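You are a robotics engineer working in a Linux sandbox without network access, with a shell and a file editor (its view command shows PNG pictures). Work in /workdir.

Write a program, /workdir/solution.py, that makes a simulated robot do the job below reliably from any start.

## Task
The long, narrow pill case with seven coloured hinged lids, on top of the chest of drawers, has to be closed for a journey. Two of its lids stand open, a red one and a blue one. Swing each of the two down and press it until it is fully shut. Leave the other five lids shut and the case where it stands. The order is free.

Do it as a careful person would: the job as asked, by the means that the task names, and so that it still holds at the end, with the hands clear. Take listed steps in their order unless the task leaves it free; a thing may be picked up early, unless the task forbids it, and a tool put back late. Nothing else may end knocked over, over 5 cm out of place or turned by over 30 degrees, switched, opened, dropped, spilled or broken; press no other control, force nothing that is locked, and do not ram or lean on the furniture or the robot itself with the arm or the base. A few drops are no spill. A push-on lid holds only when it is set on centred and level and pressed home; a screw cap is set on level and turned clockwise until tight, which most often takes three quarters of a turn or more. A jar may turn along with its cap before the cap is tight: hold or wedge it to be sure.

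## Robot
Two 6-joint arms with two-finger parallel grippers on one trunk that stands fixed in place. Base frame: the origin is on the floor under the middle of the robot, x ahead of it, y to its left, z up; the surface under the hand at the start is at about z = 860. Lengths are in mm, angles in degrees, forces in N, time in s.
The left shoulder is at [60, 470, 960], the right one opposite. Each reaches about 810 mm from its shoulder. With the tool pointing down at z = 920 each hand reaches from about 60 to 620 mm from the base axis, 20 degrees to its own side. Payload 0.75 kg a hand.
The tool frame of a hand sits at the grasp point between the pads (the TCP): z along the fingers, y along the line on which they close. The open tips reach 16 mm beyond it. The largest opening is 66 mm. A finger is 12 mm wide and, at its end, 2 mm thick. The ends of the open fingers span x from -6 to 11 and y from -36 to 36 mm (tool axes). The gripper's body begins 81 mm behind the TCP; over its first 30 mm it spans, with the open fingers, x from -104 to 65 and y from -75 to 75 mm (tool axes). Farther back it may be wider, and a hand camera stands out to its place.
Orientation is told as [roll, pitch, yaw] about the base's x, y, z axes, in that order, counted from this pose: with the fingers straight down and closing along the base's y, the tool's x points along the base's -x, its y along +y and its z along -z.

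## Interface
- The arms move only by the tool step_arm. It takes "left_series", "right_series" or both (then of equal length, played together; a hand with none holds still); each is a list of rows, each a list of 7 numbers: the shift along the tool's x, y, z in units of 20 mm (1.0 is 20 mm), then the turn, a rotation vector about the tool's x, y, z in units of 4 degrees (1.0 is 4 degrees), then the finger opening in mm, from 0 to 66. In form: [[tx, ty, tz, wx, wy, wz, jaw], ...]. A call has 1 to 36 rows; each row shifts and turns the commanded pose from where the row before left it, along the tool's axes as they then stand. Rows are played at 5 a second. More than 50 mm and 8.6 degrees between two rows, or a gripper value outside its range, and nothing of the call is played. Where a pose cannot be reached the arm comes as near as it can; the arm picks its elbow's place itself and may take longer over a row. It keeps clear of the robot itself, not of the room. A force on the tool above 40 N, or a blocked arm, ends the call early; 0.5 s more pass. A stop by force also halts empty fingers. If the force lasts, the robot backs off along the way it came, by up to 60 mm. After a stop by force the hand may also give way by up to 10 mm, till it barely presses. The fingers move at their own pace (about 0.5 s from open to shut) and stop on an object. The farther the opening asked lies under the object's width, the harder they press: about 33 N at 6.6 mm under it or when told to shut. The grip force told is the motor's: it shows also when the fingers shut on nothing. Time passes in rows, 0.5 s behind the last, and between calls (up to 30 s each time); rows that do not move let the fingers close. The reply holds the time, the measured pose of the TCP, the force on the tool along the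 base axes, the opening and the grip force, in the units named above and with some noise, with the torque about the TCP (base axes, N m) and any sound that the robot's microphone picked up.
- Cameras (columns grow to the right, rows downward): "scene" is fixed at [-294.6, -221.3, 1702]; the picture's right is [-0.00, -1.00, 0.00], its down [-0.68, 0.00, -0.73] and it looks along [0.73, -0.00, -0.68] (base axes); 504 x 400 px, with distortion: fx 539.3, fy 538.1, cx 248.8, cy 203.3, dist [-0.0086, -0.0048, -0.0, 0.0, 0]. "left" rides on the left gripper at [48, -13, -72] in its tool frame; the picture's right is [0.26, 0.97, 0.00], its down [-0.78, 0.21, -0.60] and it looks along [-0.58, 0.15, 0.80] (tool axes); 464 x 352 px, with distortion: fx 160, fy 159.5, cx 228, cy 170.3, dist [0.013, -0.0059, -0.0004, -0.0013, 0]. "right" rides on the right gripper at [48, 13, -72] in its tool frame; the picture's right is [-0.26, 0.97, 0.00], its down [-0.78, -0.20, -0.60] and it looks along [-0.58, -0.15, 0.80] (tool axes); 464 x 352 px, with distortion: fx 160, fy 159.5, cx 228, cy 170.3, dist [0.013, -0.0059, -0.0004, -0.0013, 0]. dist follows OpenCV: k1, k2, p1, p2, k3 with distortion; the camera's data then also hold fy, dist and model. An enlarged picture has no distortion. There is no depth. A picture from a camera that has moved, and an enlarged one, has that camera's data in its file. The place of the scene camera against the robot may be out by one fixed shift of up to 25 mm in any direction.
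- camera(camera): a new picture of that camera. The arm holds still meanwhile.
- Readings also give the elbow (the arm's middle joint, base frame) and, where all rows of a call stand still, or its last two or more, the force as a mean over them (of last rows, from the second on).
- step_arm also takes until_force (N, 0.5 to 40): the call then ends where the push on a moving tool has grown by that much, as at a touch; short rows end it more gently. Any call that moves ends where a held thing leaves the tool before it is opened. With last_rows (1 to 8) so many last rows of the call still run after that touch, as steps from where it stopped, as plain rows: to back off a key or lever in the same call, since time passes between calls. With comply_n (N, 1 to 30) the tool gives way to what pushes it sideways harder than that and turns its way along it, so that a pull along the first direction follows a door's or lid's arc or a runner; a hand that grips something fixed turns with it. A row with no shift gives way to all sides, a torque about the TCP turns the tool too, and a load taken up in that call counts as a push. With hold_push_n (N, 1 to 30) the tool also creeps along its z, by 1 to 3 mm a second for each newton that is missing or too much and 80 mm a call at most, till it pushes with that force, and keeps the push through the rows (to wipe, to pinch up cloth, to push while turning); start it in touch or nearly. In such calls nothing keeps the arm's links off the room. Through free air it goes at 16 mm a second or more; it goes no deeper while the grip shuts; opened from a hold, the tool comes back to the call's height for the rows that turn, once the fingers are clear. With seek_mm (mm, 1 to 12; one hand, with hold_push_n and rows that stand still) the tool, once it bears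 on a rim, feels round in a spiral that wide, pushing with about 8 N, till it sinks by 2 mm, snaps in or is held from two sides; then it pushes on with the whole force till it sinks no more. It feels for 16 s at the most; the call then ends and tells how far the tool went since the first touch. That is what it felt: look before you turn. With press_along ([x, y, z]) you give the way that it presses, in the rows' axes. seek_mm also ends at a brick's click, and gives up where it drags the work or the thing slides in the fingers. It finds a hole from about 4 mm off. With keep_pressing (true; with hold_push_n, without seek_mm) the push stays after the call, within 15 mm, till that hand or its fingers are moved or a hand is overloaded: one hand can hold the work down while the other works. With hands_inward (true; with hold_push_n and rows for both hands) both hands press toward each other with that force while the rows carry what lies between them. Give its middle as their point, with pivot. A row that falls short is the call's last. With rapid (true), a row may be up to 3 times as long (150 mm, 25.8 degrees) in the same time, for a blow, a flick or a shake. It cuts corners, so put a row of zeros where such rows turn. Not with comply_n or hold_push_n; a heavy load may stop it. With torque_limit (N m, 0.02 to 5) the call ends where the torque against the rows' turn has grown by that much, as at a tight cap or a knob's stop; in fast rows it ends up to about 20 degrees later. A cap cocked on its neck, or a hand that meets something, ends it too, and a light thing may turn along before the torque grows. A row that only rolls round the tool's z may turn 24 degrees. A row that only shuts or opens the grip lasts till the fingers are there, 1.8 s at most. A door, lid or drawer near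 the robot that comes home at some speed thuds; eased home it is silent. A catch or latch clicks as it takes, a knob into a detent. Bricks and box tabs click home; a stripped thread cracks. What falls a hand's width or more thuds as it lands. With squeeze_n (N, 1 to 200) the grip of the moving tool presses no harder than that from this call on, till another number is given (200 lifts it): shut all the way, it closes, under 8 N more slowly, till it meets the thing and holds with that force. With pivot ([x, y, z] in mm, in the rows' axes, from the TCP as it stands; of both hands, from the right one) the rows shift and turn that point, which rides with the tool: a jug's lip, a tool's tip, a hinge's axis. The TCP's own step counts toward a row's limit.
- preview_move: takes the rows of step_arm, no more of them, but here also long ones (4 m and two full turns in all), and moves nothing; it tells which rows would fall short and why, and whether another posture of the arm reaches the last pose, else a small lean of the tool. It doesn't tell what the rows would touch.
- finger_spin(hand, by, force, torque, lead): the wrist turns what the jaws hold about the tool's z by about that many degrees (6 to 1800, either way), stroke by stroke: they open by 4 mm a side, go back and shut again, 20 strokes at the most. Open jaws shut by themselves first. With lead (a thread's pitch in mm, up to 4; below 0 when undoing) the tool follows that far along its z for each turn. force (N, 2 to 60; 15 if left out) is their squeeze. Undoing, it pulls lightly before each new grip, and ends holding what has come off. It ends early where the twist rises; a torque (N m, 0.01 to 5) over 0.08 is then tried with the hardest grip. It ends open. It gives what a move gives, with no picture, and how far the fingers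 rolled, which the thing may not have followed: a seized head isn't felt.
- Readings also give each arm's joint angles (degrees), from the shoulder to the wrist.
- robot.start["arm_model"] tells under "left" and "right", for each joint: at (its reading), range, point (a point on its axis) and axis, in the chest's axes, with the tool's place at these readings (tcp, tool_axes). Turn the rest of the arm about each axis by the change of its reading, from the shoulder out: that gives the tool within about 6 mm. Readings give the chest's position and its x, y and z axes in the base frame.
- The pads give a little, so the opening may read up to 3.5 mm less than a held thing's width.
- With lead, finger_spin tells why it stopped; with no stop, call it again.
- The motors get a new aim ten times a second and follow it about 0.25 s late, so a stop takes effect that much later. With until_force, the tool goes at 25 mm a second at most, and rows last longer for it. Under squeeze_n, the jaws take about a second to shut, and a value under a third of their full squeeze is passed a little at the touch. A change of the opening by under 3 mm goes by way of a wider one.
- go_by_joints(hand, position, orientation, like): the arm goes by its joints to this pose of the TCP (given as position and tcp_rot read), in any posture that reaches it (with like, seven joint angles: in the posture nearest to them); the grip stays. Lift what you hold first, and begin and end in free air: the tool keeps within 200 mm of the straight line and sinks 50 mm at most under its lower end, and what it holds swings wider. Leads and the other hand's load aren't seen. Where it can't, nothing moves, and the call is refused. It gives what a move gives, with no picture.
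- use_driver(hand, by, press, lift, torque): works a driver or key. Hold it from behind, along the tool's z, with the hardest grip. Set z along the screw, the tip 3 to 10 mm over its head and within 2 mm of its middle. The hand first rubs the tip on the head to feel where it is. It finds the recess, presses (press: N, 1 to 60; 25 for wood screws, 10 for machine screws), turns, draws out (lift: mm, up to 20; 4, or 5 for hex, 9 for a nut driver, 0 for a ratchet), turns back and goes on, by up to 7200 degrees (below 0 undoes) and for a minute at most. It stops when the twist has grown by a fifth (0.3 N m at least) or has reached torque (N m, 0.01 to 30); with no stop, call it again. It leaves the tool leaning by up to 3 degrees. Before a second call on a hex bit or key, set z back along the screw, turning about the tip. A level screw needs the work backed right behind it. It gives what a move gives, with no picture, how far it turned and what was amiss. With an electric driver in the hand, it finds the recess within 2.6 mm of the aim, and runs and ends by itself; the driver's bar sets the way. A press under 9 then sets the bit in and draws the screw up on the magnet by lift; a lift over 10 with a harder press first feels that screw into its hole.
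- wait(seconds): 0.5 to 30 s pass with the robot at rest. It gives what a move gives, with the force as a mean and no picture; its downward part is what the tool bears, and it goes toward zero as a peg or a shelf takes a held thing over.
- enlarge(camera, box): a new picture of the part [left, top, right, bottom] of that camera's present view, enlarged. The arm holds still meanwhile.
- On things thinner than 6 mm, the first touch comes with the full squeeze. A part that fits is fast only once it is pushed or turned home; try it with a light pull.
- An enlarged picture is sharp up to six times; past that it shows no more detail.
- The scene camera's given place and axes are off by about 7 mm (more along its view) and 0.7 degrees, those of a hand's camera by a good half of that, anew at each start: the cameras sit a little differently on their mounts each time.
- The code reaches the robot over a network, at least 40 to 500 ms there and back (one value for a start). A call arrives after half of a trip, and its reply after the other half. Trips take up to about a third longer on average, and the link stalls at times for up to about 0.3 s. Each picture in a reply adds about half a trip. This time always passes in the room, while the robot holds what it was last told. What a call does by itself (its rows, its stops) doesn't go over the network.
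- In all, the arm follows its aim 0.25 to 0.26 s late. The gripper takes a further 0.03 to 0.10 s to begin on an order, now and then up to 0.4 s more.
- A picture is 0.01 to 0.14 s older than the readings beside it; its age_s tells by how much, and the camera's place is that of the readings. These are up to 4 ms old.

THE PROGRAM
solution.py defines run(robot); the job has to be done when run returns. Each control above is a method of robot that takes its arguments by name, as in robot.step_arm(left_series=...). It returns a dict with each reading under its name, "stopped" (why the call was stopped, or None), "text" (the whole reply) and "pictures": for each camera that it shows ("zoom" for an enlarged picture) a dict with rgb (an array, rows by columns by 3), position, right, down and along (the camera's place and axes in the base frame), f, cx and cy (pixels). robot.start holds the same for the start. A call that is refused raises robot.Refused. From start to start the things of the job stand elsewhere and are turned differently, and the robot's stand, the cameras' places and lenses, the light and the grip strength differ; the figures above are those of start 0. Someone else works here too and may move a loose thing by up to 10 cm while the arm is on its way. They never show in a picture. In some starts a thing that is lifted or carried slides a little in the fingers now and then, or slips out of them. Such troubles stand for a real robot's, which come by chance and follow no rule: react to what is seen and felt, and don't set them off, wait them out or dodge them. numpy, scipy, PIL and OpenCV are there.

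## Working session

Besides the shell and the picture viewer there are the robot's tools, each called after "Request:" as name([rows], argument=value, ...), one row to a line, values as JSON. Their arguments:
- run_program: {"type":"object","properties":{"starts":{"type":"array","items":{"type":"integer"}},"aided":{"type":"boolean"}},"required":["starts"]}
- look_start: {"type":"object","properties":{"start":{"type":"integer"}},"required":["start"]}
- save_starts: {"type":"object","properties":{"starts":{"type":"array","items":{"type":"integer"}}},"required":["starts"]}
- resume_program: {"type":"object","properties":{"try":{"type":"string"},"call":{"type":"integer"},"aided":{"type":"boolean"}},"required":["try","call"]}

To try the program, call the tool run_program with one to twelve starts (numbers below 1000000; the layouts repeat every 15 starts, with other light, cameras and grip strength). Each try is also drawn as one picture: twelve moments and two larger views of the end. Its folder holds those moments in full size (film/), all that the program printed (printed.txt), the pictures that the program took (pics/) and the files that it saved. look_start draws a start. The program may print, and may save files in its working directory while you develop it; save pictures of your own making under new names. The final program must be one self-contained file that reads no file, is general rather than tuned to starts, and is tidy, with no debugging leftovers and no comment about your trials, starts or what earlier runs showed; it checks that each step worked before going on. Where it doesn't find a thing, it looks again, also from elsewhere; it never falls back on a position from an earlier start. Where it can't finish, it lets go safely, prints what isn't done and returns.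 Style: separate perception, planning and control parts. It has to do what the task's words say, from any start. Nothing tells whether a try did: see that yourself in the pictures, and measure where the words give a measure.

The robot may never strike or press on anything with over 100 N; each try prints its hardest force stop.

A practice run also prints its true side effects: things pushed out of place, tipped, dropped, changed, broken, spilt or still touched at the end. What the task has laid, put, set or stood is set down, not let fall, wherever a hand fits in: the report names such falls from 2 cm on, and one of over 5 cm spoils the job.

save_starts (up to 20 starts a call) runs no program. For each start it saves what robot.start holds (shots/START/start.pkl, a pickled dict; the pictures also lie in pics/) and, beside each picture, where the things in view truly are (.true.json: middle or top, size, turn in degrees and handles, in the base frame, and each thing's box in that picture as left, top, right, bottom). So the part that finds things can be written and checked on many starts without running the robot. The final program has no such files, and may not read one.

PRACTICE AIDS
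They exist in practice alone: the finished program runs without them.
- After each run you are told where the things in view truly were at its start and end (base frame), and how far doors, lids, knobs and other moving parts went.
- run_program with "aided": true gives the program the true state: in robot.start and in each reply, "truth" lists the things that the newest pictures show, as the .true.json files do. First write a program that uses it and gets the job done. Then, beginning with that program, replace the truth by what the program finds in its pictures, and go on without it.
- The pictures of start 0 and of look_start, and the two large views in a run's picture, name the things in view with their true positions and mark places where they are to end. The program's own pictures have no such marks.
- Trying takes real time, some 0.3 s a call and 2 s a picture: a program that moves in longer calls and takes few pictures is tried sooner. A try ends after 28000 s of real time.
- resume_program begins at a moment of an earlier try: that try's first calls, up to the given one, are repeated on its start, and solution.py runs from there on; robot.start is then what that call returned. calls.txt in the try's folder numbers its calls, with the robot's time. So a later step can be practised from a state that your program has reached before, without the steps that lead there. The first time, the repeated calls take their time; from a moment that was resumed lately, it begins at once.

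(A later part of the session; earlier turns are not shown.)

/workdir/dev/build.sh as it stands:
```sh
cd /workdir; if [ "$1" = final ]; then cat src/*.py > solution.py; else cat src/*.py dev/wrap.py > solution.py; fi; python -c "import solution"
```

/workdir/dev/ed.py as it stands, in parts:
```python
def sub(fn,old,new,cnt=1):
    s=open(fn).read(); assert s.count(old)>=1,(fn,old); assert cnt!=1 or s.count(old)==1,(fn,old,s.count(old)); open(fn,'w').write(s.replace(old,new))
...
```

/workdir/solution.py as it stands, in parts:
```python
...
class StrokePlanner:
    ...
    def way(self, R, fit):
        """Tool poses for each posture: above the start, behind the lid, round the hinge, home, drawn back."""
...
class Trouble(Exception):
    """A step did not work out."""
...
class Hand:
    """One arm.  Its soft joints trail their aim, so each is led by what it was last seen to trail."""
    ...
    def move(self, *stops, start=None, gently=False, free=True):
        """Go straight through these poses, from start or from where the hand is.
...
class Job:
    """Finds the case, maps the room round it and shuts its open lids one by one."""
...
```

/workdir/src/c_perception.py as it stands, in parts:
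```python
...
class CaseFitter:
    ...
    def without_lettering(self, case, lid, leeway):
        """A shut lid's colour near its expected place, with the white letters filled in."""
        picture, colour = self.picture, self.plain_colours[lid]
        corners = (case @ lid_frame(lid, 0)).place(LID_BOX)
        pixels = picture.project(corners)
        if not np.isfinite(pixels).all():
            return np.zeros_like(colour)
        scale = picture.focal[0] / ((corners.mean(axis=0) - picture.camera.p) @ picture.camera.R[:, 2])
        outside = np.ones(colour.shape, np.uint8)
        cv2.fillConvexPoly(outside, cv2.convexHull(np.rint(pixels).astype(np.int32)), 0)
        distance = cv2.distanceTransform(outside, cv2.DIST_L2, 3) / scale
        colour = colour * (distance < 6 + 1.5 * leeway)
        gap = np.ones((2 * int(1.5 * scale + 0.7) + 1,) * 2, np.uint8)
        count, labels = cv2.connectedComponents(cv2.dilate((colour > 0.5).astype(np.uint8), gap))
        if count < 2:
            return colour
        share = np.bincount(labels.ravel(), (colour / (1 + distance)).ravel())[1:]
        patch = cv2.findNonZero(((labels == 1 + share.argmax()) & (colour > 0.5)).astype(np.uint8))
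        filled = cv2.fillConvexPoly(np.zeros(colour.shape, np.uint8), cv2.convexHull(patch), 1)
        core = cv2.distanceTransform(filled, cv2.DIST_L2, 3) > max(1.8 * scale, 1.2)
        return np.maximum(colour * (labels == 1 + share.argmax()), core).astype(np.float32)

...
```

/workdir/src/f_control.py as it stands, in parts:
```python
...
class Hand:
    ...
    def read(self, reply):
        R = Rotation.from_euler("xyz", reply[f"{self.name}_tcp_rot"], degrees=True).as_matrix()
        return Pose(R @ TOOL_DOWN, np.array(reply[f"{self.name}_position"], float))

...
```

View /workdir/pics/m0.png

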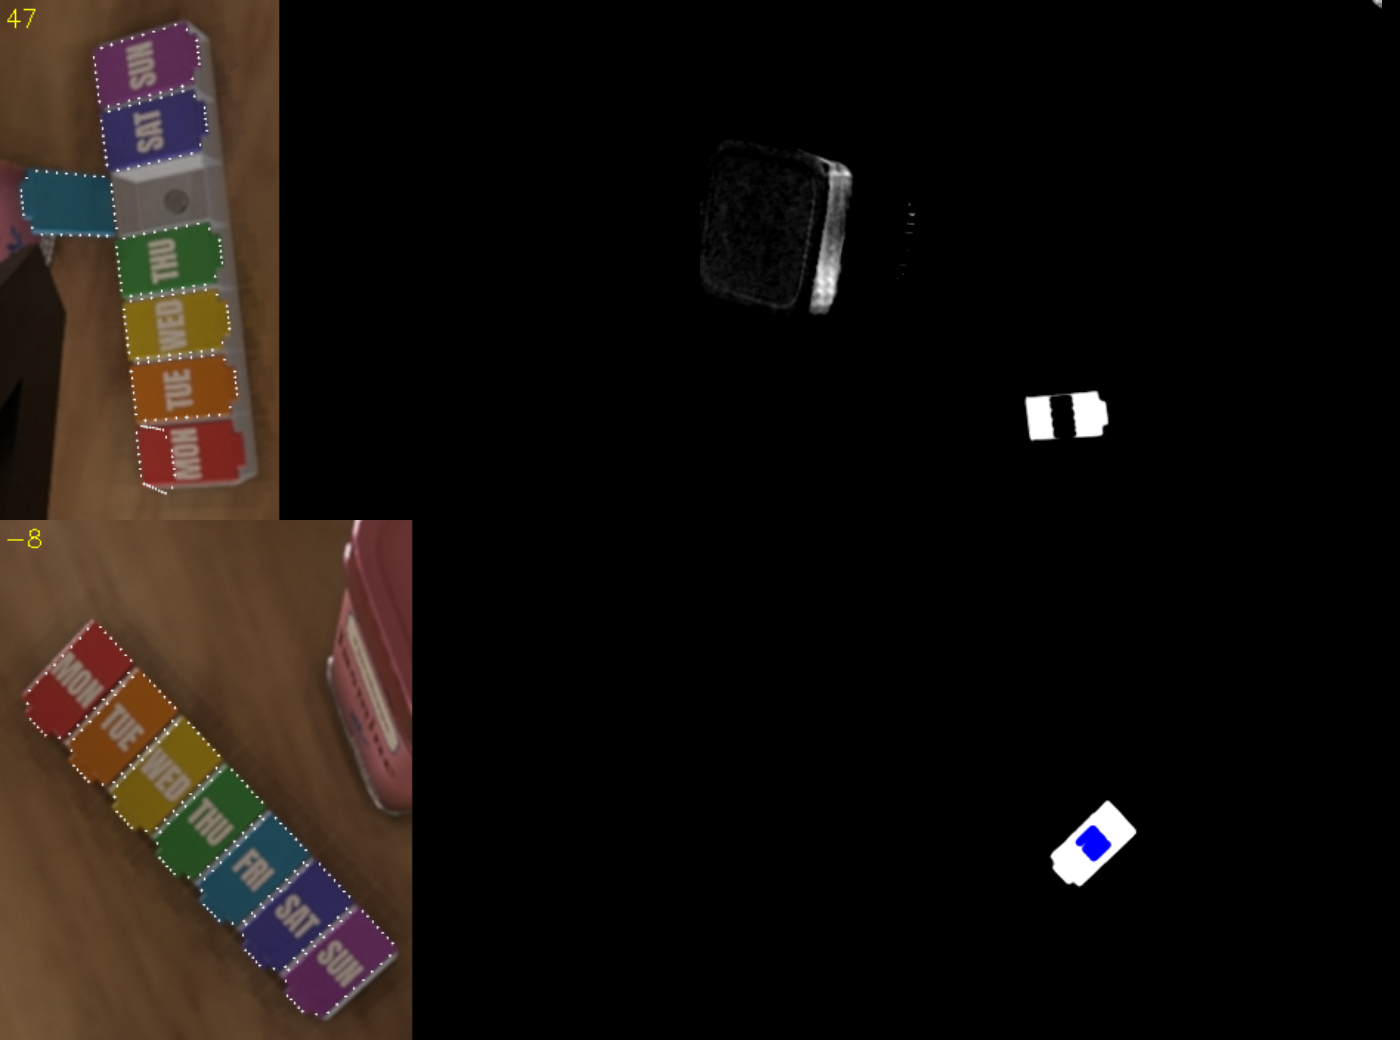

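```bash
cd /workdir; cat dev/ed.py; python - <<'EOF'
exec(open('/workdir/dev/ed.py').read())
sub(C,'''        share = np.bincount(labels.ravel(), (colour / (1 + distance)).ravel())[1:]
        patch = cv2.findNonZero(((labels == 1 + share.argmax()) & (colour > 0.5)).astype(np.uint8))
''','''        share = np.bincount(labels.ravel(), (colour / (1 + distance)).ravel())[1:]
        own = np.isin(labels, 1 + np.flatnonzero(share > 0.25 * share.max()))     # wide letters cut a lid in two
        patch = cv2.findNonZero((own & (colour > 0.5)).astype(np.uint8))
''')
sub(C,"return np.maximum(colour * (labels == 1 + share.argmax()), core).astype(np.float32)","return np.maximum(colour * own, core).astype(np.float32)")
EOF
time python dev/t15.py 007 008 009 010
```

```text
def sub(fn,old,new,cnt=1):
    s=open(fn).read(); assert s.count(old)>=1,(fn,old); assert cnt!=1 or s.count(old)==1,(fn,old,s.count(old)); open(fn,'w').write(s.replace(old,new))
def between(fn,a,b,new):
    s=open(fn).read(); i=s.index(a); j=s.index(b,i) if b else len(s); open(fn,'w').write(s[:i]+new+s[j:])
A,B,C,D,P,F=['/workdir/src/'+x+'.py' for x in('a_head','b_geometry','c_perception','d_space','e_planning','f_control')]
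007_start1 n13 rms 1.4  | 
008_start0 n12 rms 1.2  | 
008_start11 n12 rms 1.4  | 
008_start12 n22 rms 0.9  | 
008_start3 n12 rms 1.6  | 
008_start6 n12 rms 1.9  | 
008_start9 n19 rms 2.2  | 
009_start21 n12 rms 2.0  | 
009_start24 n12 rms 2.0 right l0 shut e-8 sup0.7 spr4.2 | 
009_start27 n12 rms 1.9 right l4 shut e-8 sup0.7 spr4.0 | 
009_start29 n12 rms 2.0  | 
009_start33 n12 rms 1.5  | 
010_start22 n30 rms 2.3 right l0 shut e9 sup0.8 spr2.7 | s0:4/4 s0:4/4 r0:4/4
010_start23 n12 rms 1.7  | s0:4/4 s0:4/4 r0:4/4 s0:4/4 s0:4/4 r0:4/4
010_start25 n13 rms 1.7  | s0:4/4 s0:4/4 r0:4/4 s0:4/4 s0:4/4 r0:4/4
010_start26 n13 rms 1.6  | s0:4/4 s0:4/4 r0:4/4 s0:4/4 s0:4/4 r0:4/4
010_start28 n12 rms 1.9  | s0:4/4 s0:4/4 r0:3/4 s0:4/4 s0:4/4 r0:4/4
010_start32 n12 rms 1.1  | s0:4/4 s0:4/4 r0:4/4 s0:4/4 s0:4/4 r0:4/4
010_start34 n13 rms 1.6  | s0:4/4 s0:4/4 r0:4/4 s0:4/4 s0:4/4 r0:4/4
010_start35 n12 rms 1.3 right l4 shut e-8 sup0.8 spr4.6 | s0:4/4 s0:4/4 r0:4/4 s0:4/4 s0:4/4 r0:4/4
real	0m31.486s
user	0m59.140s
sys	0m1.379s
```

```bash
cd /workdir; sh dev/build.sh
```

```text
(no output)
```

Request:
run_program(starts=[37,41,42,48,36,39,45,46])

```text
start 37: the program ran to its end; ended at 190 s after 113 calls; force stops 0; side effects: none; picture: runs/011_start37/film.png
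truly, at the start (base frame, mm): Monday lid middle [291.0, -79.0, 904.0], turned to 110.0 degrees (shut 0.0, open 125.0); Friday lid middle [395.0, -73.0, 904.0], turned to 110.0 degrees (shut 0.0, open 125.0); milk jug middle [440.0, -430.0, 910.0], turned -170.0 degrees; lid middle [570.0, -260.0, 1070.0], turned -90.0 degrees; teacup middle [390.0, -280.0, 891.0], turned -110.0 degrees; Tuesday lid middle [319.0, -108.0, 884.0], turned to -0.0 degrees (shut 0.0, open 125.0); mug middle [410.0, 130.0, 907.0], turned -70.0 degrees; Wednesday lid middle [345.0, -106.0, 884.0], turned to -0.0 degrees (shut 0.0, open 125.0); Thursday lid middle [371.0, -105.0, 884.0], turned to -0.0 degrees (shut 0.0, open 125.0); water bottle middle [570.0, -260.0, 966.0], turned -90.0 degrees; Monday tablet middle [293.0, -108.0, 866.0], turned 11.0 degrees; pill box middle [371.0, -104.0, 871.0], turned 3.0 degrees; Saturday lid middle [423.0, -102.0, 884.0], turned to -0.0 degrees (shut 0.0, open 125.0); Friday tablet middle [397.0, -103.0, 866.0], turned 11.0 degrees; Sunday lid middle [449.0, -101.0, 884.0], turned to -0.0 degrees (shut 0.0, open 125.0); jar candle middle [630.0, -410.0, 905.0], turned -100.0 degrees
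truly, at the end (base frame, mm): Monday lid middle [293.0, -110.0, 884.0], turned to -0.0 degrees (shut 0.0, open 125.0); Friday lid middle [397.0, -104.0, 884.0], turned to -0.0 degrees (shut 0.0, open 125.0); kettle lid middle [541.0, 395.0, 1075.0], turned to -0.0 degrees (shut 0.0, open 82.0); teaspoon middle [350.0, 300.0, 867.0], turned 100.0 degrees; milk jug middle [440.0, -430.0, 910.0], turned -170.0 degrees; kettle switch middle [443.0, 343.0, 898.0], turned to 0.0 degrees (shut 0.0, open 14.0); teacup middle [390.0, -280.0, 891.0], turned -110.0 degrees; kettle middle [540.0, 367.0, 974.0], turned -90.0 degrees; lid middle [570.0, -260.0, 1070.0], turned -90.0 degrees; kettle base middle [540.0, 398.0, 871.0], turned -90.0 degrees; mug middle [410.0, 130.0, 907.0], turned -70.0 degrees; water bottle middle [570.0, -260.0, 966.0], turned -90.0 degrees; Tuesday lid middle [319.0, -108.0, 884.0], turned to -0.0 degrees (shut 0.0, open 125.0); Wednesday lid middle [345.0, -107.0, 884.0], turned to -0.0 degrees (shut 0.0, open 125.0); Thursday lid middle [371.0, -105.0, 884.0], turned to -0.0 degrees (shut 0.0, open 125.0); pill box middle [371.0, -104.0, 871.0], turned 3.0 degrees
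truly, parts that move: Monday lid turns from 0 (shut) to 125 (open) degrees: 110 at the start, -0 to 110 on the way, -0 at the end; Friday lid turns from 0 (shut) to 125 (open) degrees: 110 at the start, -0 to 110.1 on the way, -0 at the end; Tuesday lid turns from 0 (shut) to 125 (open) degrees: -0 at the start, -0 to -0 on the way, -0 at the end; Wednesday lid turns from 0 (shut) to 125 (open) degrees: -0 at the start, -0 to -0 on the way, -0 at the end; Thursday lid turns from 0 (shut) to 125 (open) degrees: -0 at the start, -0 to -0 on the way, -0 at the end; Saturday lid turns from 0 (shut) to 125 (open) degrees: -0 at the start, -0 to -0 on the way, -0 at the end; Sunday lid turns from 0 (shut) to 125 (open) degrees: -0 at the start, -0 to -0 on the way, -0 at the end; kettle lid turns from 0 (shut) to 82 (open) degrees: -0 at the start, -0 to -0 on the way, -0 at the end
Done: the red and the blue lid are shut.

start 41: the program ran to its end; ended at 198 s after 110 calls; force stops 0; side effects: none; picture: runs/011_start41/film.png
truly, at the start (base frame, mm): Monday lid middle [570.0, -202.0, 904.0], turned to 110.0 degrees (shut 0.0, open 125.0); Friday lid middle [466.0, -197.0, 904.0], turned to 110.0 degrees (shut 0.0, open 125.0); mug middle [410.0, 80.0, 907.0], turned -70.0 degrees; teacup middle [390.0, -330.0, 891.0], turned -110.0 degrees; lid middle [570.0, -310.0, 1070.0], turned -90.0 degrees; milk jug middle [440.0, -480.0, 910.0], turned -170.0 degrees; water bottle middle [570.0, -310.0, 966.0], turned -90.0 degrees; Sunday lid middle [416.0, -164.0, 884.0], turned to -0.0 degrees (shut 0.0, open 125.0); Saturday lid middle [442.0, -165.0, 884.0], turned to -0.0 degrees (shut 0.0, open 125.0); teaspoon middle [350.0, 250.0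, 867.0], turned 100.0 degrees; Thursday lid middle [494.0, -168.0, 884.0], turned to -0.0 degrees (shut 0.0, open 125.0); Friday tablet middle [468.0, -168.0, 866.0], turned -175.0 degrees; pill box middle [494.0, -169.0, 871.0], turned 177.0 degrees; Wednesday lid middle [520.0, -169.0, 884.0], turned to -0.0 degrees (shut 0.0, open 125.0); kettle switch middle [443.0, 293.0, 898.0], turned to 0.0 degrees (shut 0.0, open 14.0); mug middle [580.0, 30.0, 907.0], turned -120.0 degrees
truly, at the end (base frame, mm): Monday lid middle [571.0, -172.0, 884.0], turned to -0.0 degrees (shut 0.0, open 125.0); Friday lid middle [467.0, -166.0, 884.0], turned to -0.0 degrees (shut 0.0, open 125.0); teacup middle [390.0, -330.0, 891.0], turned -110.0 degrees; milk jug middle [440.0, -480.0, 910.0], turned -170.0 degrees; lid middle [570.0, -310.0, 1070.0], turned -90.0 degrees; water bottle middle [570.0, -310.0, 966.0], turned -90.0 degrees; Sunday lid middle [416.0, -164.0, 884.0], turned to -0.0 degrees (shut 0.0, open 125.0); Saturday lid middle [441.0, -165.0, 884.0], turned to -0.0 degrees (shut 0.0, open 125.0); mug middle [410.0, 80.0, 907.0], turned -70.0 degrees; Thursday lid middle [493.0, -168.0, 884.0], turned to -0.0 degrees (shut 0.0, open 125.0)
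truly, parts that move: Monday lid turns from 0 (shut) to 125 (open) degrees: 110 at the start, -0 to 110 on the way, -0 at the end; Friday lid turns from 0 (shut) to 125 (open) degrees: 110 at the start, -0 to 110.1 on the way, -0 at the end; Sunday lid turns from 0 (shut) to 125 (open) degrees: -0 at the start, -0 to -0 on the way, -0 at the end; Saturday lid turns from 0 (shut) to 125 (open) degrees: -0 at the start, -0 to -0 on the way, -0 at the end; Thursday lid turns from 0 (shut) to 125 (open) degrees: -0 at the start, -0 to -0 on the way, -0 at the end; Wednesday lid turns from 0 (shut) to 125 (open) degrees: -0 at the start, -0 to -0 on the way, -0 at the end; kettle switch turns from 0 (shut) to 14 (open) degrees: 0 at the start, 0 to 0 on the way, 0 at the end; Tuesday lid turns from 0 (shut) to 125 (open) degrees: -0 at the start, -0 to -0 on the way, -0 at the end
Done: the red and the blue lid are shut.

start 42: the program ran to its end; ended at 246 s after 113 calls; force stops 0; side effects: none; picture: runs/011_start42/film.png
truly, at the start (base frame, mm): Monday lid middle [535.0, -79.0, 904.0], turned to 110.0 degrees (shut 0.0, open 125.0); Friday lid middle [573.0, -176.0, 904.0], turned to 110.0 degrees (shut 0.0, open 125.0); mug middle [410.0, 80.0, 907.0], turned -70.0 degrees; lid middle [570.0, -310.0, 1070.0], turned -90.0 degrees; milk jug middle [440.0, -480.0, 910.0], turned -170.0 degrees; teacup middle [390.0, -330.0, 891.0], turned -110.0 degrees; water bottle middle [570.0, -310.0, 966.0], turned -90.0 degrees; Monday tablet middle [508.0, -89.0, 866.0], turned -61.0 degrees; mug middle [580.0, 30.0, 907.0], turned -120.0 degrees; Tuesday lid middle [516.0, -114.0, 884.0], turned to -0.0 degrees (shut 0.0, open 125.0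); jar candle middle [630.0, -460.0, 905.0], turned -100.0 degrees; Saturday lid middle [554.0, -211.0, 884.0], turned to -0.0 degrees (shut 0.0, open 125.0); teaspoon middle [350.0, 250.0, 867.0], turned 100.0 degrees; Wednesday lid middle [526.0, -138.0, 884.0], turned to -0.0 degrees (shut 0.0, open 125.0); kettle switch middle [443.0, 293.0, 898.0], turned to 0.0 degrees (shut 0.0, open 14.0); Friday tablet middle [545.0, -186.0, 866.0], turned -61.0 degrees
truly, at the end (base frame, mm): Monday lid middle [506.0, -89.0, 884.0], turned to -0.0 degrees (shut 0.0, open 125.0); Friday lid middle [543.0, -186.0, 884.0], turned to -0.0 degrees (shut 0.0, open 125.0); teacup middle [390.0, -330.0, 891.0], turned -110.0 degrees; kettle lid middle [541.0, 345.0, 1075.0], turned to -0.0 degrees (shut 0.0, open 82.0); milk jug middle [440.0, -480.0, 910.0], turned -170.0 degrees; teaspoon middle [350.0, 250.0, 867.0], turned 100.0 degrees; kettle switch middle [443.0, 293.0, 898.0], turned to 0.0 degrees (shut 0.0, open 14.0); lid middle [570.0, -310.0, 1070.0], turned -90.0 degrees; kettle middle [540.0, 317.0, 974.0], turned -90.0 degrees; water bottle middle [570.0, -310.0, 966.0], turned -90.0 degrees; kettle base middle [540.0, 348.0, 871.0], turned -90.0 degrees; Sunday lid middle [562.0, -235.0, 884.0], turned to -0.0 degrees (shut 0.0, open 125.0); mug middle [410.0, 80.0, 907.0], turned -70.0 degrees; Saturday lid middle [553.0, -211.0, 884.0], turned to -0.0 degrees (shut 0.0, open 125.0)
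truly, parts that move: Monday lid turns from 0 (shut) to 125 (open) degrees: 110 at the start, -0 to 110 on the way, -0 at the end; Friday lid turns from 0 (shut) to 125 (open) degrees: 110 at the start, -0 to 110.1 on the way, -0 at the end; Tuesday lid turns from 0 (shut) to 125 (open) degrees: -0 at the start, -0 to -0 on the way, -0 at the end; Saturday lid turns from 0 (shut) to 125 (open) degrees: -0 at the start, -0 to -0 on the way, -0 at the end; Wednesday lid turns from 0 (shut) to 125 (open) degrees: -0 at the start, -0 to -0 on the way, -0 at the end; kettle switch turns from 0 (shut) to 14 (open) degrees: 0 at the start, 0 to 0 on the way, 0 at the end; Thursday lid turns from 0 (shut) to 125 (open) degrees: -0 at the start, -0 to -0 on the way, -0 at the end; kettle lid turns from 0 (shut) to 82 (open) degrees: -0 at the start, -0 to -0 on the way, -0 at the end
Done: the red and the blue lid are shut.

start 48: the program ran to its end; ended at 231 s after 112 calls; force stops 0; side effects: none; picture: runs/011_start48/film.png
truly, at the start (base frame, mm): Monday lid middle [474.0, -15.0, 904.0], turned to 110.0 degrees (shut 0.0, open 125.0); Friday lid middle [574.0, -41.0, 904.0], turned to 110.0 degrees (shut 0.0, open 125.0); teacup middle [440.0, -280.0, 891.0], turned -110.0 degrees; Tuesday lid middle [491.0, -51.0, 884.0], turned to -0.0 degrees (shut 0.0, open 125.0); Monday tablet middle [466.0, -44.0, 866.0], turned -6.0 degrees; Wednesday lid middle [517.0, -58.0, 884.0], turned to -0.0 degrees (shut 0.0, open 125.0); Thursday lid middle [542.0, -64.0, 884.0], turned to -0.0 degrees (shut 0.0, open 125.0); pill box middle [542.0, -63.0, 871.0], turned -14.0 degrees; lid middle [620.0, -260.0, 1070.0], turned -90.0 degrees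; Friday tablet middle [567.0, -69.0, 866.0], turned -6.0 degrees; Saturday lid middle [592.0, -77.0, 884.0], turned to -0.0 degrees (shut 0.0, open 125.0); water bottle middle [620.0, -260.0, 966.0], turned -90.0 degrees; Sunday lid middle [617.0, -83.0, 884.0], turned to -0.0 degrees (shut 0.0, open 125.0); milk jug middle [490.0, -430.0, 910.0], turned -170.0 degrees; mug middle [460.0, 130.0, 907.0], turned -70.0 degrees; kettle lid middle [591.0, 395.0, 1075.0], turned to -0.0 degrees (shut 0.0, open 82.0)
truly, at the end (base frame, mm): Monday lid middle [466.0, -45.0, 884.0], turned to -0.0 degrees (shut 0.0, open 125.0); Friday lid middle [566.0, -71.0, 884.0], turned to -0.0 degrees (shut 0.0, open 125.0); teaspoon middle [400.0, 300.0, 867.0], turned 100.0 degrees; milk jug middle [490.0, -430.0, 910.0], turned -170.0 degrees; kettle lid middle [591.0, 395.0, 1075.0], turned to -0.0 degrees (shut 0.0, open 82.0); kettle switch middle [493.0, 343.0, 898.0], turned to 0.0 degrees (shut 0.0, open 14.0); teacup middle [440.0, -280.0, 891.0], turned -110.0 degrees; kettle middle [590.0, 367.0, 974.0], turned -90.0 degrees; lid middle [620.0, -260.0, 1070.0], turned -90.0 degrees; mug middle [460.0, 130.0, 907.0], turned -70.0 degrees; kettle base middle [590.0, 398.0, 871.0], turned -90.0 degrees; water bottle middle [620.0, -260.0, 966.0], turned -90.0 degrees
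truly, parts that move: Monday lid turns from 0 (shut) to 125 (open) degrees: 110 at the start, -0 to 110 on the way, -0 at the end; Friday lid turns from 0 (shut) to 125 (open) degrees: 110 at the start, -0 to 110.1 on the way, -0 at the end; Tuesday lid turns from 0 (shut) to 125 (open) degrees: -0 at the start, -0 to -0 on the way, -0 at the end; Wednesday lid turns from 0 (shut) to 125 (open) degrees: -0 at the start, -0 to -0 on the way, -0 at the end; Thursday lid turns from 0 (shut) to 125 (open) degrees: -0 at the start, -0 to -0 on the way, -0 at the end; Saturday lid turns from 0 (shut) to 125 (open) degrees: -0 at the start, -0 to -0 on the way, -0 at the end; Sunday lid turns from 0 (shut) to 125 (open) degrees: -0 at the start, -0 to -0 on the way, -0 at the end; kettle lid turns from 0 (shut) to 82 (open) degrees: -0 at the start, -0 to -0 on the way, -0 at the end
Done: the red and the blue lid are shut.

start 36: the program ran to its end; ended at 181 s after 106 calls; force stops 0; side effects: none; picture: runs/011_start36/film.png
truly, at the start (base frame, mm): Monday lid middle [521.0, -187.0, 904.0], turned to 110.0 degrees (shut 0.0, open 125.0); Friday lid middle [418.0, -196.0, 904.0], turned to 110.0 degrees (shut 0.0, open 125.0); Sunday lid middle [363.0, -171.0, 884.0], turned to -0.0 degrees (shut 0.0, open 125.0); mug middle [410.0, 130.0, 907.0], turned -70.0 degrees; Saturday lid middle [389.0, -169.0, 884.0], turned to -0.0 degrees (shut 0.0, open 125.0); Friday tablet middle [415.0, -167.0, 866.0], turned -167.0 degrees; Thursday lid middle [441.0, -164.0, 884.0], turned to -0.0 degrees (shut 0.0, open 125.0); teacup middle [390.0, -280.0, 891.0], turned -110.0 degrees; pill box middle [441.0, -165.0, 871.0], turned -175.0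 degrees; Wednesday lid middle [467.0, -162.0, 884.0], turned to -0.0 degrees (shut 0.0, open 125.0); Tuesday lid middle [493.0, -160.0, 884.0], turned to -0.0 degrees (shut 0.0, open 125.0); lid middle [570.0, -260.0, 1070.0], turned -90.0 degrees; mug middle [580.0, 80.0, 907.0], turned -120.0 degrees; water bottle middle [570.0, -260.0, 966.0], turned -90.0 degrees; top chest drawer middle [445.0, 50.0, 731.0], slid to 0.0 (shut 0.0, open 343.0); milk jug middle [440.0, -430.0, 910.0], turned -170.0 degrees
truly, at the end (base frame, mm): Monday lid middle [519.0, -156.0, 884.0], turned to -0.0 degrees (shut 0.0, open 125.0); Friday lid middle [415.0, -166.0, 884.0], turned to -0.0 degrees (shut 0.0, open 125.0); milk jug middle [440.0, -430.0, 910.0], turned -170.0 degrees; teaspoon middle [350.0, 300.0, 867.0], turned 100.0 degrees; kettle switch middle [443.0, 343.0, 898.0], turned to 0.0 degrees (shut 0.0, open 14.0); teacup middle [390.0, -280.0, 891.0], turned -110.0 degrees; kettle middle [540.0, 367.0, 974.0], turned -90.0 degrees; lid middle [570.0, -260.0, 1070.0], turned -90.0 degrees; Sunday lid middle [363.0, -170.0, 884.0], turned to -0.0 degrees (shut 0.0, open 125.0); Saturday lid middle [389.0, -168.0, 884.0], turned to -0.0 degrees (shut 0.0, open 125.0); kettle base middle [540.0, 398.0, 871.0], turned -90.0 degrees; mug middle [410.0, 130.0, 907.0], turned -70.0 degrees; water bottle middle [570.0, -260.0, 966.0], turned -90.0 degrees; Thursday lid middle [441.0, -163.0, 884.0], turned to -0.0 degrees (shut 0.0, open 125.0); pill box middle [441.0, -164.0, 871.0], turned -175.0 degrees; Wednesday lid middle [467.0, -161.0, 884.0], turned to -0.0 degrees (shut 0.0, open 125.0)
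truly, parts that move: Monday lid turns from 0 (shut) to 125 (open) degrees: 110 at the start, -0 to 110 on the way, -0 at the end; Friday lid turns from 0 (shut) to 125 (open) degrees: 110 at the start, -0 to 110.1 on the way, -0 at the end; Sunday lid turns from 0 (shut) to 125 (open) degrees: -0 at the start, -0 to -0 on the way, -0 at the end; Saturday lid turns from 0 (shut) to 125 (open) degrees: -0 at the start, -0 to -0 on the way, -0 at the end; Thursday lid turns from 0 (shut) to 125 (open) degrees: -0 at the start, -0 to -0 on the way, -0 at the end; Wednesday lid turns from 0 (shut) to 125 (open) degrees: -0 at the start, -0 to -0 on the way, -0 at the end; Tuesday lid turns from 0 (shut) to 125 (open) degrees: -0 at the start, -0 to -0 on the way, -0 at the end; top chest drawer slides from 0 (shut) to 343 (open) mm: 0 at the start, 0 to 0 on the way, 0 at the end
Done: the red and the blue lid are shut.

start 39: the program ran to its end; ended at 203 s after 113 calls; force stops 0; side effects: none; picture: runs/011_start39/film.png
truly, at the start (base frame, mm): Monday lid middle [321.0, -35.0, 904.0], turned to 110.0 degrees (shut 0.0, open 125.0); Friday lid middle [423.0, -17.0, 904.0], turned to 110.0 degrees (shut 0.0, open 125.0); teacup middle [390.0, -330.0, 891.0], turned -110.0 degrees; mug middle [410.0, 80.0, 907.0], turned -70.0 degrees; Tuesday lid middle [352.0, -60.0, 884.0], turned to -0.0 degrees (shut 0.0, open 125.0); Wednesday lid middle [378.0, -56.0, 884.0], turned to -0.0 degrees (shut 0.0, open 125.0); Monday tablet middle [326.0, -64.0, 866.0], turned 18.0 degrees; Thursday lid middle [403.0, -51.0, 884.0], turned to -0.0 degrees (shut 0.0, open 125.0); lid middle [570.0, -310.0, 1070.0], turned -90.0 degrees; pill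 box middle [403.0, -50.0, 871.0], turned 10.0 degrees; Friday tablet middle [429.0, -45.0, 866.0], turned 18.0 degrees; Saturday lid middle [454.0, -42.0, 884.0], turned to -0.0 degrees (shut 0.0, open 125.0); water bottle middle [570.0, -310.0, 966.0], turned -90.0 degrees; Sunday lid middle [480.0, -37.0, 884.0], turned to -0.0 degrees (shut 0.0, open 125.0); teaspoon middle [350.0, 250.0, 867.0], turned 100.0 degrees; milk jug middle [440.0, -480.0, 910.0], turned -170.0 degrees
truly, at the end (base frame, mm): Monday lid middle [327.0, -65.0, 884.0], turned to -0.0 degrees (shut 0.0, open 125.0); Friday lid middle [429.0, -46.0, 884.0], turned to -0.0 degrees (shut 0.0, open 125.0); teacup middle [390.0, -330.0, 891.0], turned -110.0 degrees; kettle lid middle [541.0, 345.0, 1075.0], turned to -0.0 degrees (shut 0.0, open 82.0); milk jug middle [440.0, -480.0, 910.0], turned -170.0 degrees; teaspoon middle [350.0, 250.0, 867.0], turned 100.0 degrees; kettle switch middle [443.0, 293.0, 898.0], turned to 0.0 degrees (shut 0.0, open 14.0); lid middle [570.0, -310.0, 1070.0], turned -90.0 degrees; kettle middle [540.0, 317.0, 974.0], turned -90.0 degrees; water bottle middle [570.0, -310.0, 966.0], turned -90.0 degrees; kettle base middle [540.0, 348.0, 871.0], turned -90.0 degrees; mug middle [410.0, 80.0, 907.0], turned -70.0 degrees; jar candle middle [630.0, -460.0, 905.0], turned -100.0 degrees
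truly, parts that move: Monday lid turns from 0 (shut) to 125 (open) degrees: 110 at the start, -0 to 110 on the way, -0 at the end; Friday lid turns from 0 (shut) to 125 (open) degrees: 110 at the start, -0 to 110.1 on the way, -0 at the end; Tuesday lid turns from 0 (shut) to 125 (open) degrees: -0 at the start, -0 to -0 on the way, -0 at the end; Wednesday lid turns from 0 (shut) to 125 (open) degrees: -0 at the start, -0 to -0 on the way, -0 at the end; Thursday lid turns from 0 (shut) to 125 (open) degrees: -0 at the start, -0 to -0 on the way, -0 at the end; Saturday lid turns from 0 (shut) to 125 (open) degrees: -0 at the start, -0 to -0 on the way, -0 at the end; Sunday lid turns from 0 (shut) to 125 (open) degrees: -0 at the start, -0 to -0 on the way, -0 at the end; kettle lid turns from 0 (shut) to 82 (open) degrees: -0 at the start, -0 to -0 on the way, -0 at the end
Done: the red and the blue lid are shut.

start 45: the program ran to its end; ended at 204 s after 115 calls; force stops 0; side effects: none; picture: runs/011_start45/film.png
truly, at the start (base frame, mm): Monday lid middle [422.0, -130.0, 904.0], turned to 110.0 degrees (shut 0.0, open 125.0); Friday lid middle [488.0, -210.0, 904.0], turned to 110.0 degrees (shut 0.0, open 125.0); mug middle [460.0, 30.0, 907.0], turned -70.0 degrees; Monday tablet middle [400.0, -149.0, 866.0], turned -42.0 degrees; Tuesday lid middle [415.0, -169.0, 884.0], turned to -0.0 degrees (shut 0.0, open 125.0); teaspoon middle [400.0, 200.0, 867.0], turned 100.0 degrees; Tuesday tablet middle [416.0, -169.0, 866.0], turned -42.0 degrees; Wednesday lid middle [432.0, -189.0, 884.0], turned to -0.0 degrees (shut 0.0, open 125.0); kettle switch middle [493.0, 243.0, 898.0], turned to 0.0 degrees (shut 0.0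, open 14.0); Thursday lid middle [448.0, -209.0, 884.0], turned to -0.0 degrees (shut 0.0, open 125.0); teacup middle [440.0, -380.0, 891.0], turned -110.0 degrees; pill box middle [449.0, -209.0, 871.0], turned -51.0 degrees; Saturday lid middle [481.0, -250.0, 884.0], turned to -0.0 degrees (shut 0.0, open 125.0); Sunday lid middle [498.0, -270.0, 884.0], turned to -0.0 degrees (shut 0.0, open 125.0); mug middle [630.0, -20.0, 907.0], turned -120.0 degrees; Friday tablet middle [466.0, -229.0, 866.0], turned -42.0 degrees
truly, at the end (base frame, mm): Monday lid middle [399.0, -149.0, 884.0], turned to -0.0 degrees (shut 0.0, open 125.0); Friday lid middle [465.0, -230.0, 884.0], turned to -0.0 degrees (shut 0.0, open 125.0); teacup middle [440.0, -380.0, 891.0], turned -110.0 degrees; milk jug middle [490.0, -530.0, 910.0], turned -170.0 degrees; kettle lid middle [590.0, 295.0, 1075.0], turned to -0.0 degrees (shut 0.0, open 82.0); teaspoon middle [400.0, 200.0, 867.0], turned 100.0 degrees; lid middle [620.0, -360.0, 1070.0], turned -90.0 degrees; kettle switch middle [493.0, 243.0, 898.0], turned to 0.0 degrees (shut 0.0, open 14.0); Saturday lid middle [481.0, -250.0, 884.0], turned to -0.0 degrees (shut 0.0, open 125.0); Sunday lid middle [498.0, -270.0, 884.0], turned to -0.0 degrees (shut 0.0, open 125.0); Thursday lid middle [448.0, -210.0, 884.0], turned to -0.0 degrees (shut 0.0, open 125.0); Wednesday lid middle [432.0, -190.0, 884.0], turned to -0.0 degrees (shut 0.0, open 125.0); Tuesday lid middle [415.0, -169.0, 884.0], turned to -0.0 degrees (shut 0.0, open 125.0); pill box middle [449.0, -209.0, 871.0], turned -50.0 degrees; kettle middle [590.0, 267.0, 974.0], turned -90.0 degrees; water bottle middle [620.0, -360.0, 966.0], turned -90.0 degrees
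truly, parts that move: Monday lid turns from 0 (shut) to 125 (open) degrees: 110 at the start, -0 to 110 on the way, -0 at the end; Friday lid turns from 0 (shut) to 125 (open) degrees: 110 at the start, -0 to 110.1 on the way, -0 at the end; Tuesday lid turns from 0 (shut) to 125 (open) degrees: -0 at the start, -0 to -0 on the way, -0 at the end; Wednesday lid turns from 0 (shut) to 125 (open) degrees: -0 at the start, -0 to -0 on the way, -0 at the end; kettle switch turns from 0 (shut) to 14 (open) degrees: 0 at the start, 0 to 0 on the way, 0 at the end; Thursday lid turns from 0 (shut) to 125 (open) degrees: -0 at the start, -0 to -0 on the way, -0 at the end; Saturday lid turns from 0 (shut) to 125 (open) degrees: -0 at the start, -0 to -0 on the way, -0 at the end; Sunday lid turns from 0 (shut) to 125 (open) degrees: -0 at the start, -0 to -0 on the way, -0 at the end
Done: the red and the blue lid are shut.

start 46: the program ran to its end; ended at 191 s after 114 calls; force stops 0; side effects: none; picture: runs/011_start46/film.png
truly, at the start (base frame, mm): Monday lid middle [397.0, -132.0, 904.0], turned to 110.0 degrees (shut 0.0, open 125.0); Friday lid middle [494.0, -170.0, 904.0], turned to 110.0 degrees (shut 0.0, open 125.0); mug middle [410.0, 80.0, 907.0], turned -70.0 degrees; teacup middle [390.0, -330.0, 891.0], turned -110.0 degrees; lid middle [570.0, -310.0, 1070.0], turned -90.0 degrees; Monday tablet middle [386.0, -159.0, 866.0], turned -13.0 degrees; Tuesday lid middle [410.0, -170.0, 884.0], turned to -0.0 degrees (shut 0.0, open 125.0); milk jug middle [440.0, -480.0, 910.0], turned -170.0 degrees; Wednesday lid middle [434.0, -179.0, 884.0], turned to -0.0 degrees (shut 0.0, open 125.0); Thursday lid middle [459.0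, -189.0, 884.0], turned to -0.0 degrees (shut 0.0, open 125.0); water bottle middle [570.0, -310.0, 966.0], turned -90.0 degrees; pill box middle [459.0, -188.0, 871.0], turned -22.0 degrees; Saturday lid middle [507.0, -208.0, 884.0], turned to -0.0 degrees (shut 0.0, open 125.0); mug middle [580.0, 30.0, 907.0], turned -120.0 degrees; teaspoon middle [350.0, 250.0, 867.0], turned 100.0 degrees; Sunday lid middle [531.0, -218.0, 884.0], turned to -0.0 degrees (shut 0.0, open 125.0)
truly, at the end (base frame, mm): Monday lid middle [386.0, -161.0, 884.0], turned to -0.0 degrees (shut 0.0, open 125.0); Friday lid middle [483.0, -199.0, 884.0], turned to -0.0 degrees (shut 0.0, open 125.0); kettle lid middle [541.0, 345.0, 1075.0], turned to -0.0 degrees (shut 0.0, open 82.0); teacup middle [390.0, -330.0, 891.0], turned -110.0 degrees; milk jug middle [440.0, -480.0, 910.0], turned -170.0 degrees; teaspoon middle [350.0, 250.0, 867.0], turned 100.0 degrees; kettle switch middle [443.0, 293.0, 898.0], turned to 0.0 degrees (shut 0.0, open 14.0); lid middle [570.0, -310.0, 1070.0], turned -90.0 degrees; kettle middle [540.0, 317.0, 974.0], turned -90.0 degrees; water bottle middle [570.0, -310.0, 966.0], turned -90.0 degrees; Tuesday lid middle [410.0, -170.0, 884.0], turned to -0.0 degrees (shut 0.0, open 125.0); Wednesday lid middle [434.0, -180.0, 884.0], turned to -0.0 degrees (shut 0.0, open 125.0); kettle base middle [540.0, 348.0, 871.0], turned -90.0 degrees; Thursday lid middle [458.0, -189.0, 884.0], turned to -0.0 degrees (shut 0.0, open 125.0); pill box middle [459.0, -188.0, 871.0], turned -21.0 degrees; Saturday lid middle [507.0, -208.0, 884.0], turned to -0.0 degrees (shut 0.0, open 125.0)
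truly, parts that move: Monday lid turns from 0 (shut) to 125 (open) degrees: 110 at the start, -0 to 110 on the way, -0 at the end; Friday lid turns from 0 (shut) to 125 (open) degrees: 110 at the start, -0 to 110.1 on the way, -0 at the end; Tuesday lid turns from 0 (shut) to 125 (open) degrees: -0 at the start, -0 to -0 on the way, -0 at the end; Wednesday lid turns from 0 (shut) to 125 (open) degrees: -0 at the start, -0 to -0 on the way, -0 at the end; Thursday lid turns from 0 (shut) to 125 (open) degrees: -0 at the start, -0 to -0 on the way, -0 at the end; Saturday lid turns from 0 (shut) to 125 (open) degrees: -0 at the start, -0 to -0 on the way, -0 at the end; Sunday lid turns from 0 (shut) to 125 (open) degrees: -0 at the start, -0 to -0 on the way, -0 at the end; kettle switch turns from 0 (shut) to 14 (open) degrees: 0 at the start, 0 to 0 on the way, 0 at the end
Done: the red and the blue lid are shut.
```

```bash
cd /workdir; ls runs | tail -9; python dev/an.py 011 2>&1 | cut -c1-260 | head -80; cat runs/011*/printed.txt
```

```text
010_start35
011_start36
011_start37
011_start39
011_start41
011_start42
011_start45
011_start46
011_start48
== 36 L6 mount True [-1.9 -2.7  1.8]; map off [-3.  8.] under 16 unexpl 0 nosight 0
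  lid0 a111 tilt 30 over 9 jaw34 gap8/0 shift 6/1,7/1,1/0 err z-2..+2 x2 truegap [31. 36.] end [ -1. -52.   5.] by 5 fz 9/4 [('click', 1)] after 1.9
  lid4 a112 tilt 10 over -0 jaw34 gap8/0 shift 9/2,4/1,1/0 err z-2..+3 x2 truegap [ 7. 41.] end [-10. -49.   5.] by 5 fz 16/5 [('click', 1)] after -1.0
== 37 L7 mount True [-1.  -2.5  2.2]; map off [-3.  9.] under 0 unexpl 0 nosight 0
  lid0 a110 tilt 0 over 17 jaw0 gap8/0 shift 1/2,1/0,0/0 err z-1..+2 x1 truegap [103. 103.] end [  1. -32.   2.] by 5 fz 14/5 [('click', 2)] after -0.5
  lid4 a109 tilt 0 over 17 jaw0 gap8/0 shift 13/4,13/3,1/0,1/0 err z-4..+5 x2 truegap [88. 73.] end [  0. -31.   3.] by 6 fz 10/5 [('click', 1)] after -1.1
== 39 L9 mount True [ 0.6  2.5 -1.7]; map off [3. 3.] under 4 unexpl 0 nosight 0
  lid0 a110 tilt 0 over 17 jaw0 gap8/0 shift 7/3,3/1,1/0 err z-1..+3 x2 truegap [64. 50.] end [  0. -33.   2.] by 5 fz 16/5 [('click', 1)] after -1.5
  lid4 a110 tilt 15 over 8 jaw34 gap8/0 shift 5/1,4/1,2/1 err z-1..+3 x1 truegap [12. 50.] end [  1. -50.   1.] by 5 fz 12/5 [('click', 1)] after -0.5
== 41 L11 mount True [-1.3  0.9  2.9]; map off [5. 6.] under 20 unexpl 0 nosight 0
  lid0 a110 tilt 40 over 14 jaw34 gap8/0 shift 11/2,8/2,1/0 err z-2..+3 x2 truegap [23. 32.] end [  2. -50.   1.] by 6 fz 10/5 [('click', 1)] after 0.4
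  lid4 a110 tilt 5 over 17 jaw0 gap8/0 shift 7/2,3/1,1/0 err z-1..+3 x2 truegap [53. 29.] end [  1. -30.   4.] by 4 fz 18/4 [('click', 0)] after -2.0
== 42 L12 mount True [ 2.7  0.6 -1. ]; map off [-2.  2.] under 30 unexpl 0 nosight 0
  lid0 a110 tilt 20 over 20 jaw34 gap8/0 shift 4/3,4/2,0/0 err z-1..+2 x2 truegap [28. 48.] end [  0. -48.  -2.] by 5 fz 11/5 [('click', 1)] after -6.0
  lid4 a108 tilt 40 over 26 jaw34 gap3.5/-6 shift 8/1,5/1,1/1 err z-4..+3 x3 truegap [ 8. 29.] end [  2. -48.  -0.] by 4 fz 6/5 [('click', 3)] after -0.1
== 45 L0 mount True [-4.1 -2.2  1.8]; map off [-2. -5.] under 0 unexpl 0 nosight 0
  lid0 a110 tilt 0 over 17 jaw0 gap8/0 shift 7/1,2/1,1/0 err z-1..+3 x2 truegap [65. 66.] end [ -1. -31.   3.] by 6 fz 15/5 [('click', 1)] after -0.7
  lid4 a109 tilt 0 over 17 jaw0 gap8/0 shift 4/1,2/1,0/0 err z-2..+5 x1 truegap [58. 63.] end [  1. -33.   4.] by 6 fz 16/5 [('click', 1)] after -3.9
== 46 L1 mount True [ 5.   1.6 -2.4]; map off [ 2. -1.] under 21 unexpl 0 nosight 0
  lid0 a111 tilt 0 over 17 jaw0 gap8/0 shift 2/2,4/2,1/0 err z-4..+4 x2 truegap [74. 79.] end [  2. -32.   2.] by 5 fz 13/5 [('click', 1)] after -0.2
  lid4 a110 tilt 10 over 19 jaw0 gap8/0 shift 8/3,9/3,2/1,0/0 err z-5..+7 x2 truegap [66. 41.] end [  1. -33.   5.] by 4 fz 6/4 [('click', 1)] after -1.0
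== 48 L3 mount True [ 1.8 -4.6  1. ]; map off [10. -3.] under 4 unexpl 192 nosight 0
  lid0 a110 tilt 20 over 15 jaw34 gap8/0 shift 11/2,7/1,1/0 err z-4..+1 x2 truegap [60. 66.] end [  1. -50.   1.] by 4 fz 9/4 [('click', 1)] after 0.4
  lid4 a111 tilt 40 over 14 jaw34 gap8/0 shift 3/1,2/1,1/0 err z-2..+1 x2 truegap [49. 58.] end [ -1. -49.   5.] by 4 fz 5/3 [('click', 2)] after -0.4
Done: the red and the blue lid are shut.
Done: the red and the blue lid are shut.
Done: the red and the blue lid are shut.
Done: the red and the blue lid are shut.
Done: the red and the blue lid are shut.
Done: the red and the blue lid are shut.
Done: the red and the blue lid are shut.
Done: the red and the blue lid are shut.
```

View /workdir/runs/011_start42/film.png

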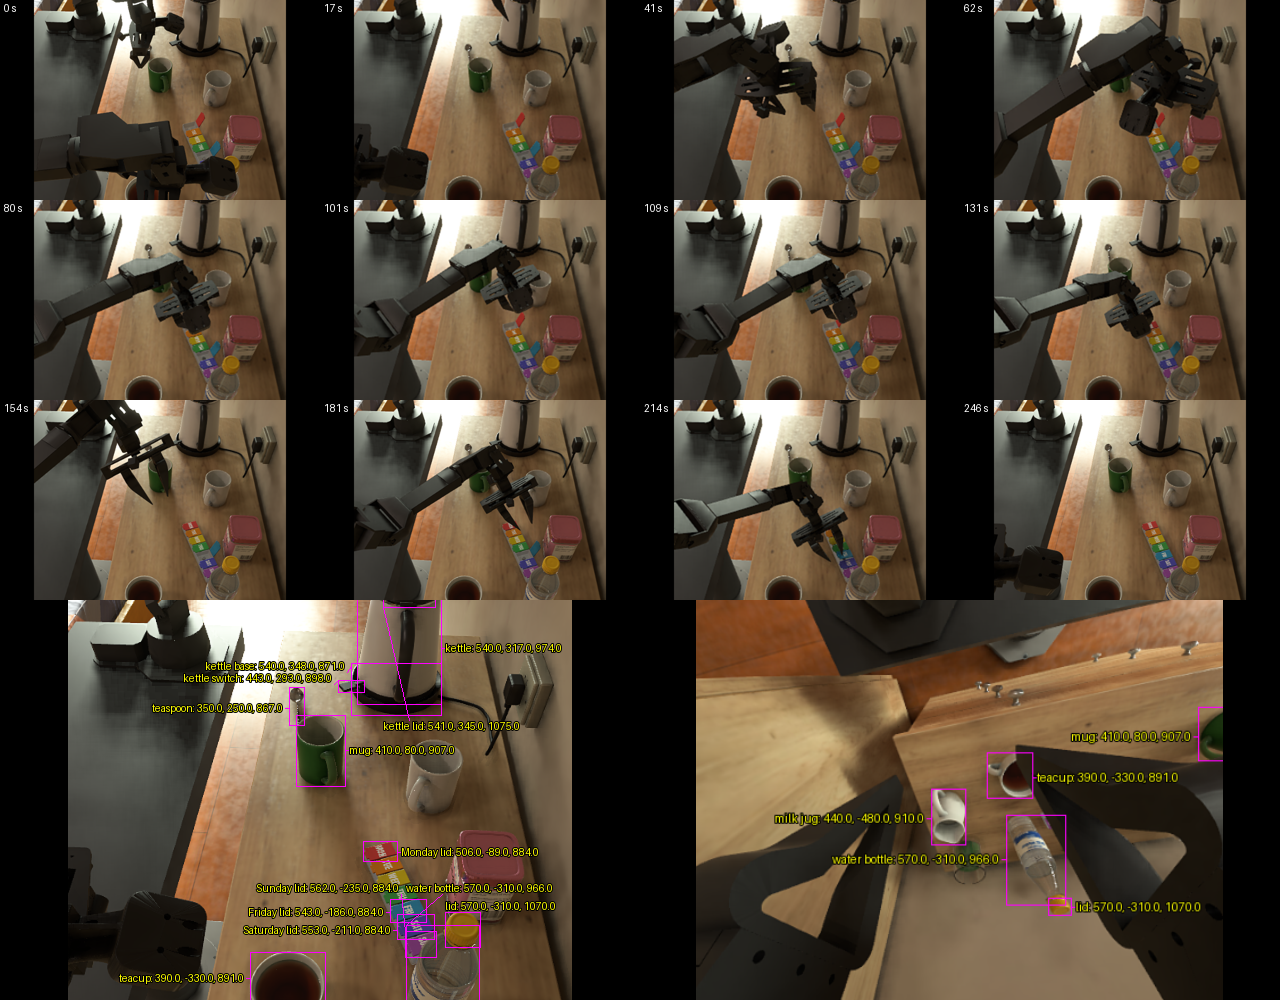

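```bash
cd /workdir; cat > dev/fault.py <<'EOF'


# ---- development: faults injected into the program's own steps ----
_F=dict(scene=1,swing=1,press=1)
_s2=sight_case
def sight_case(robot,camera,expected=None):
    if camera=='scene' and _F['scene']: _F['scene']=0; print('FAULT: scene blind'); return None
    return _s2(robot,camera,expected)
_swing=Job.swing_down
def _swing2(self,lid,way):
    if lid==0 and _F['swing']:
        _F['swing']=0; hand=self.hand; self.way_back[-1]=way[-1]; self.strokes[lid]+=1
        for index in range(2,8): hand.move(way[index],start=way[index-1],gently=True)
        print('FAULT: swing cut short'); raise Trouble('injected')
    _F['lid']=lid
    return _swing(self,lid,way)
Job.swing_down=_swing2
_press=Hand.press
def _press2(self,home,overtravel):
    if _F['lid']==4 and _F['press']: _F['press']=0; print('FAULT: press left out'); return
    return _press(self,home,overtravel)
Hand.press=_press2
_judge=Job.judge
def _judge2(self,lid,s):
    r=_judge(self,lid,s); print('judge',lid,'%.1f sup %.1f spr %.1f'%(np.degrees(s.angles[lid]),s.support[lid],np.degrees(s.spread[lid])),self.latched[lid],r); return r
Job.judge=_judge2
EOF
cat src/*.py dev/wrap.py dev/fault.py > solution.py; python -c "import solution"; python -m pyflakes --version; cat src/*.py > /tmp/final.py; python - <<'EOF'
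import ast,re,collections
s=open('/tmp/final.py').read(); t=ast.parse(s)
names=collections.Counter(re.findall(r'[A-Za-z_]\w*',s))
for n in ast.walk(t):
    if isinstance(n,(ast.FunctionDef,ast.ClassDef)) and names[n.name]<2: print('unused def',n.name)
    if isinstance(n,ast.Name) and isinstance(n.ctx,ast.Store) and names[n.id]<2: print('unused name',n.id)
    if isinstance(n,ast.Attribute) and isinstance(n.ctx,ast.Store) and names[n.attr]<2: print('unused attr',n.attr)
for f in ast.walk(t):
    if isinstance(f,ast.FunctionDef):
        st={n.id for n in ast.walk(f) if isinstance(n,ast.Name) and isinstance(n.ctx,ast.Store)}|{a.arg for a in f.args.args}
        ld={n.id for n in ast.walk(f) if isinstance(n,ast.Name) and isinstance(n.ctx,ast.Load)}
        u=st-ld-{'_','self','cls'}
        if u: print(f.name,u)
print(max(map(len,s.splitlines())),len(s.splitlines()))
EOF
```

```text
unused def __matmul__
unused def __getitem__
unused name LID_WIDEST
unused def __call__
119 1428
python3.13: No module named pyflakes
```

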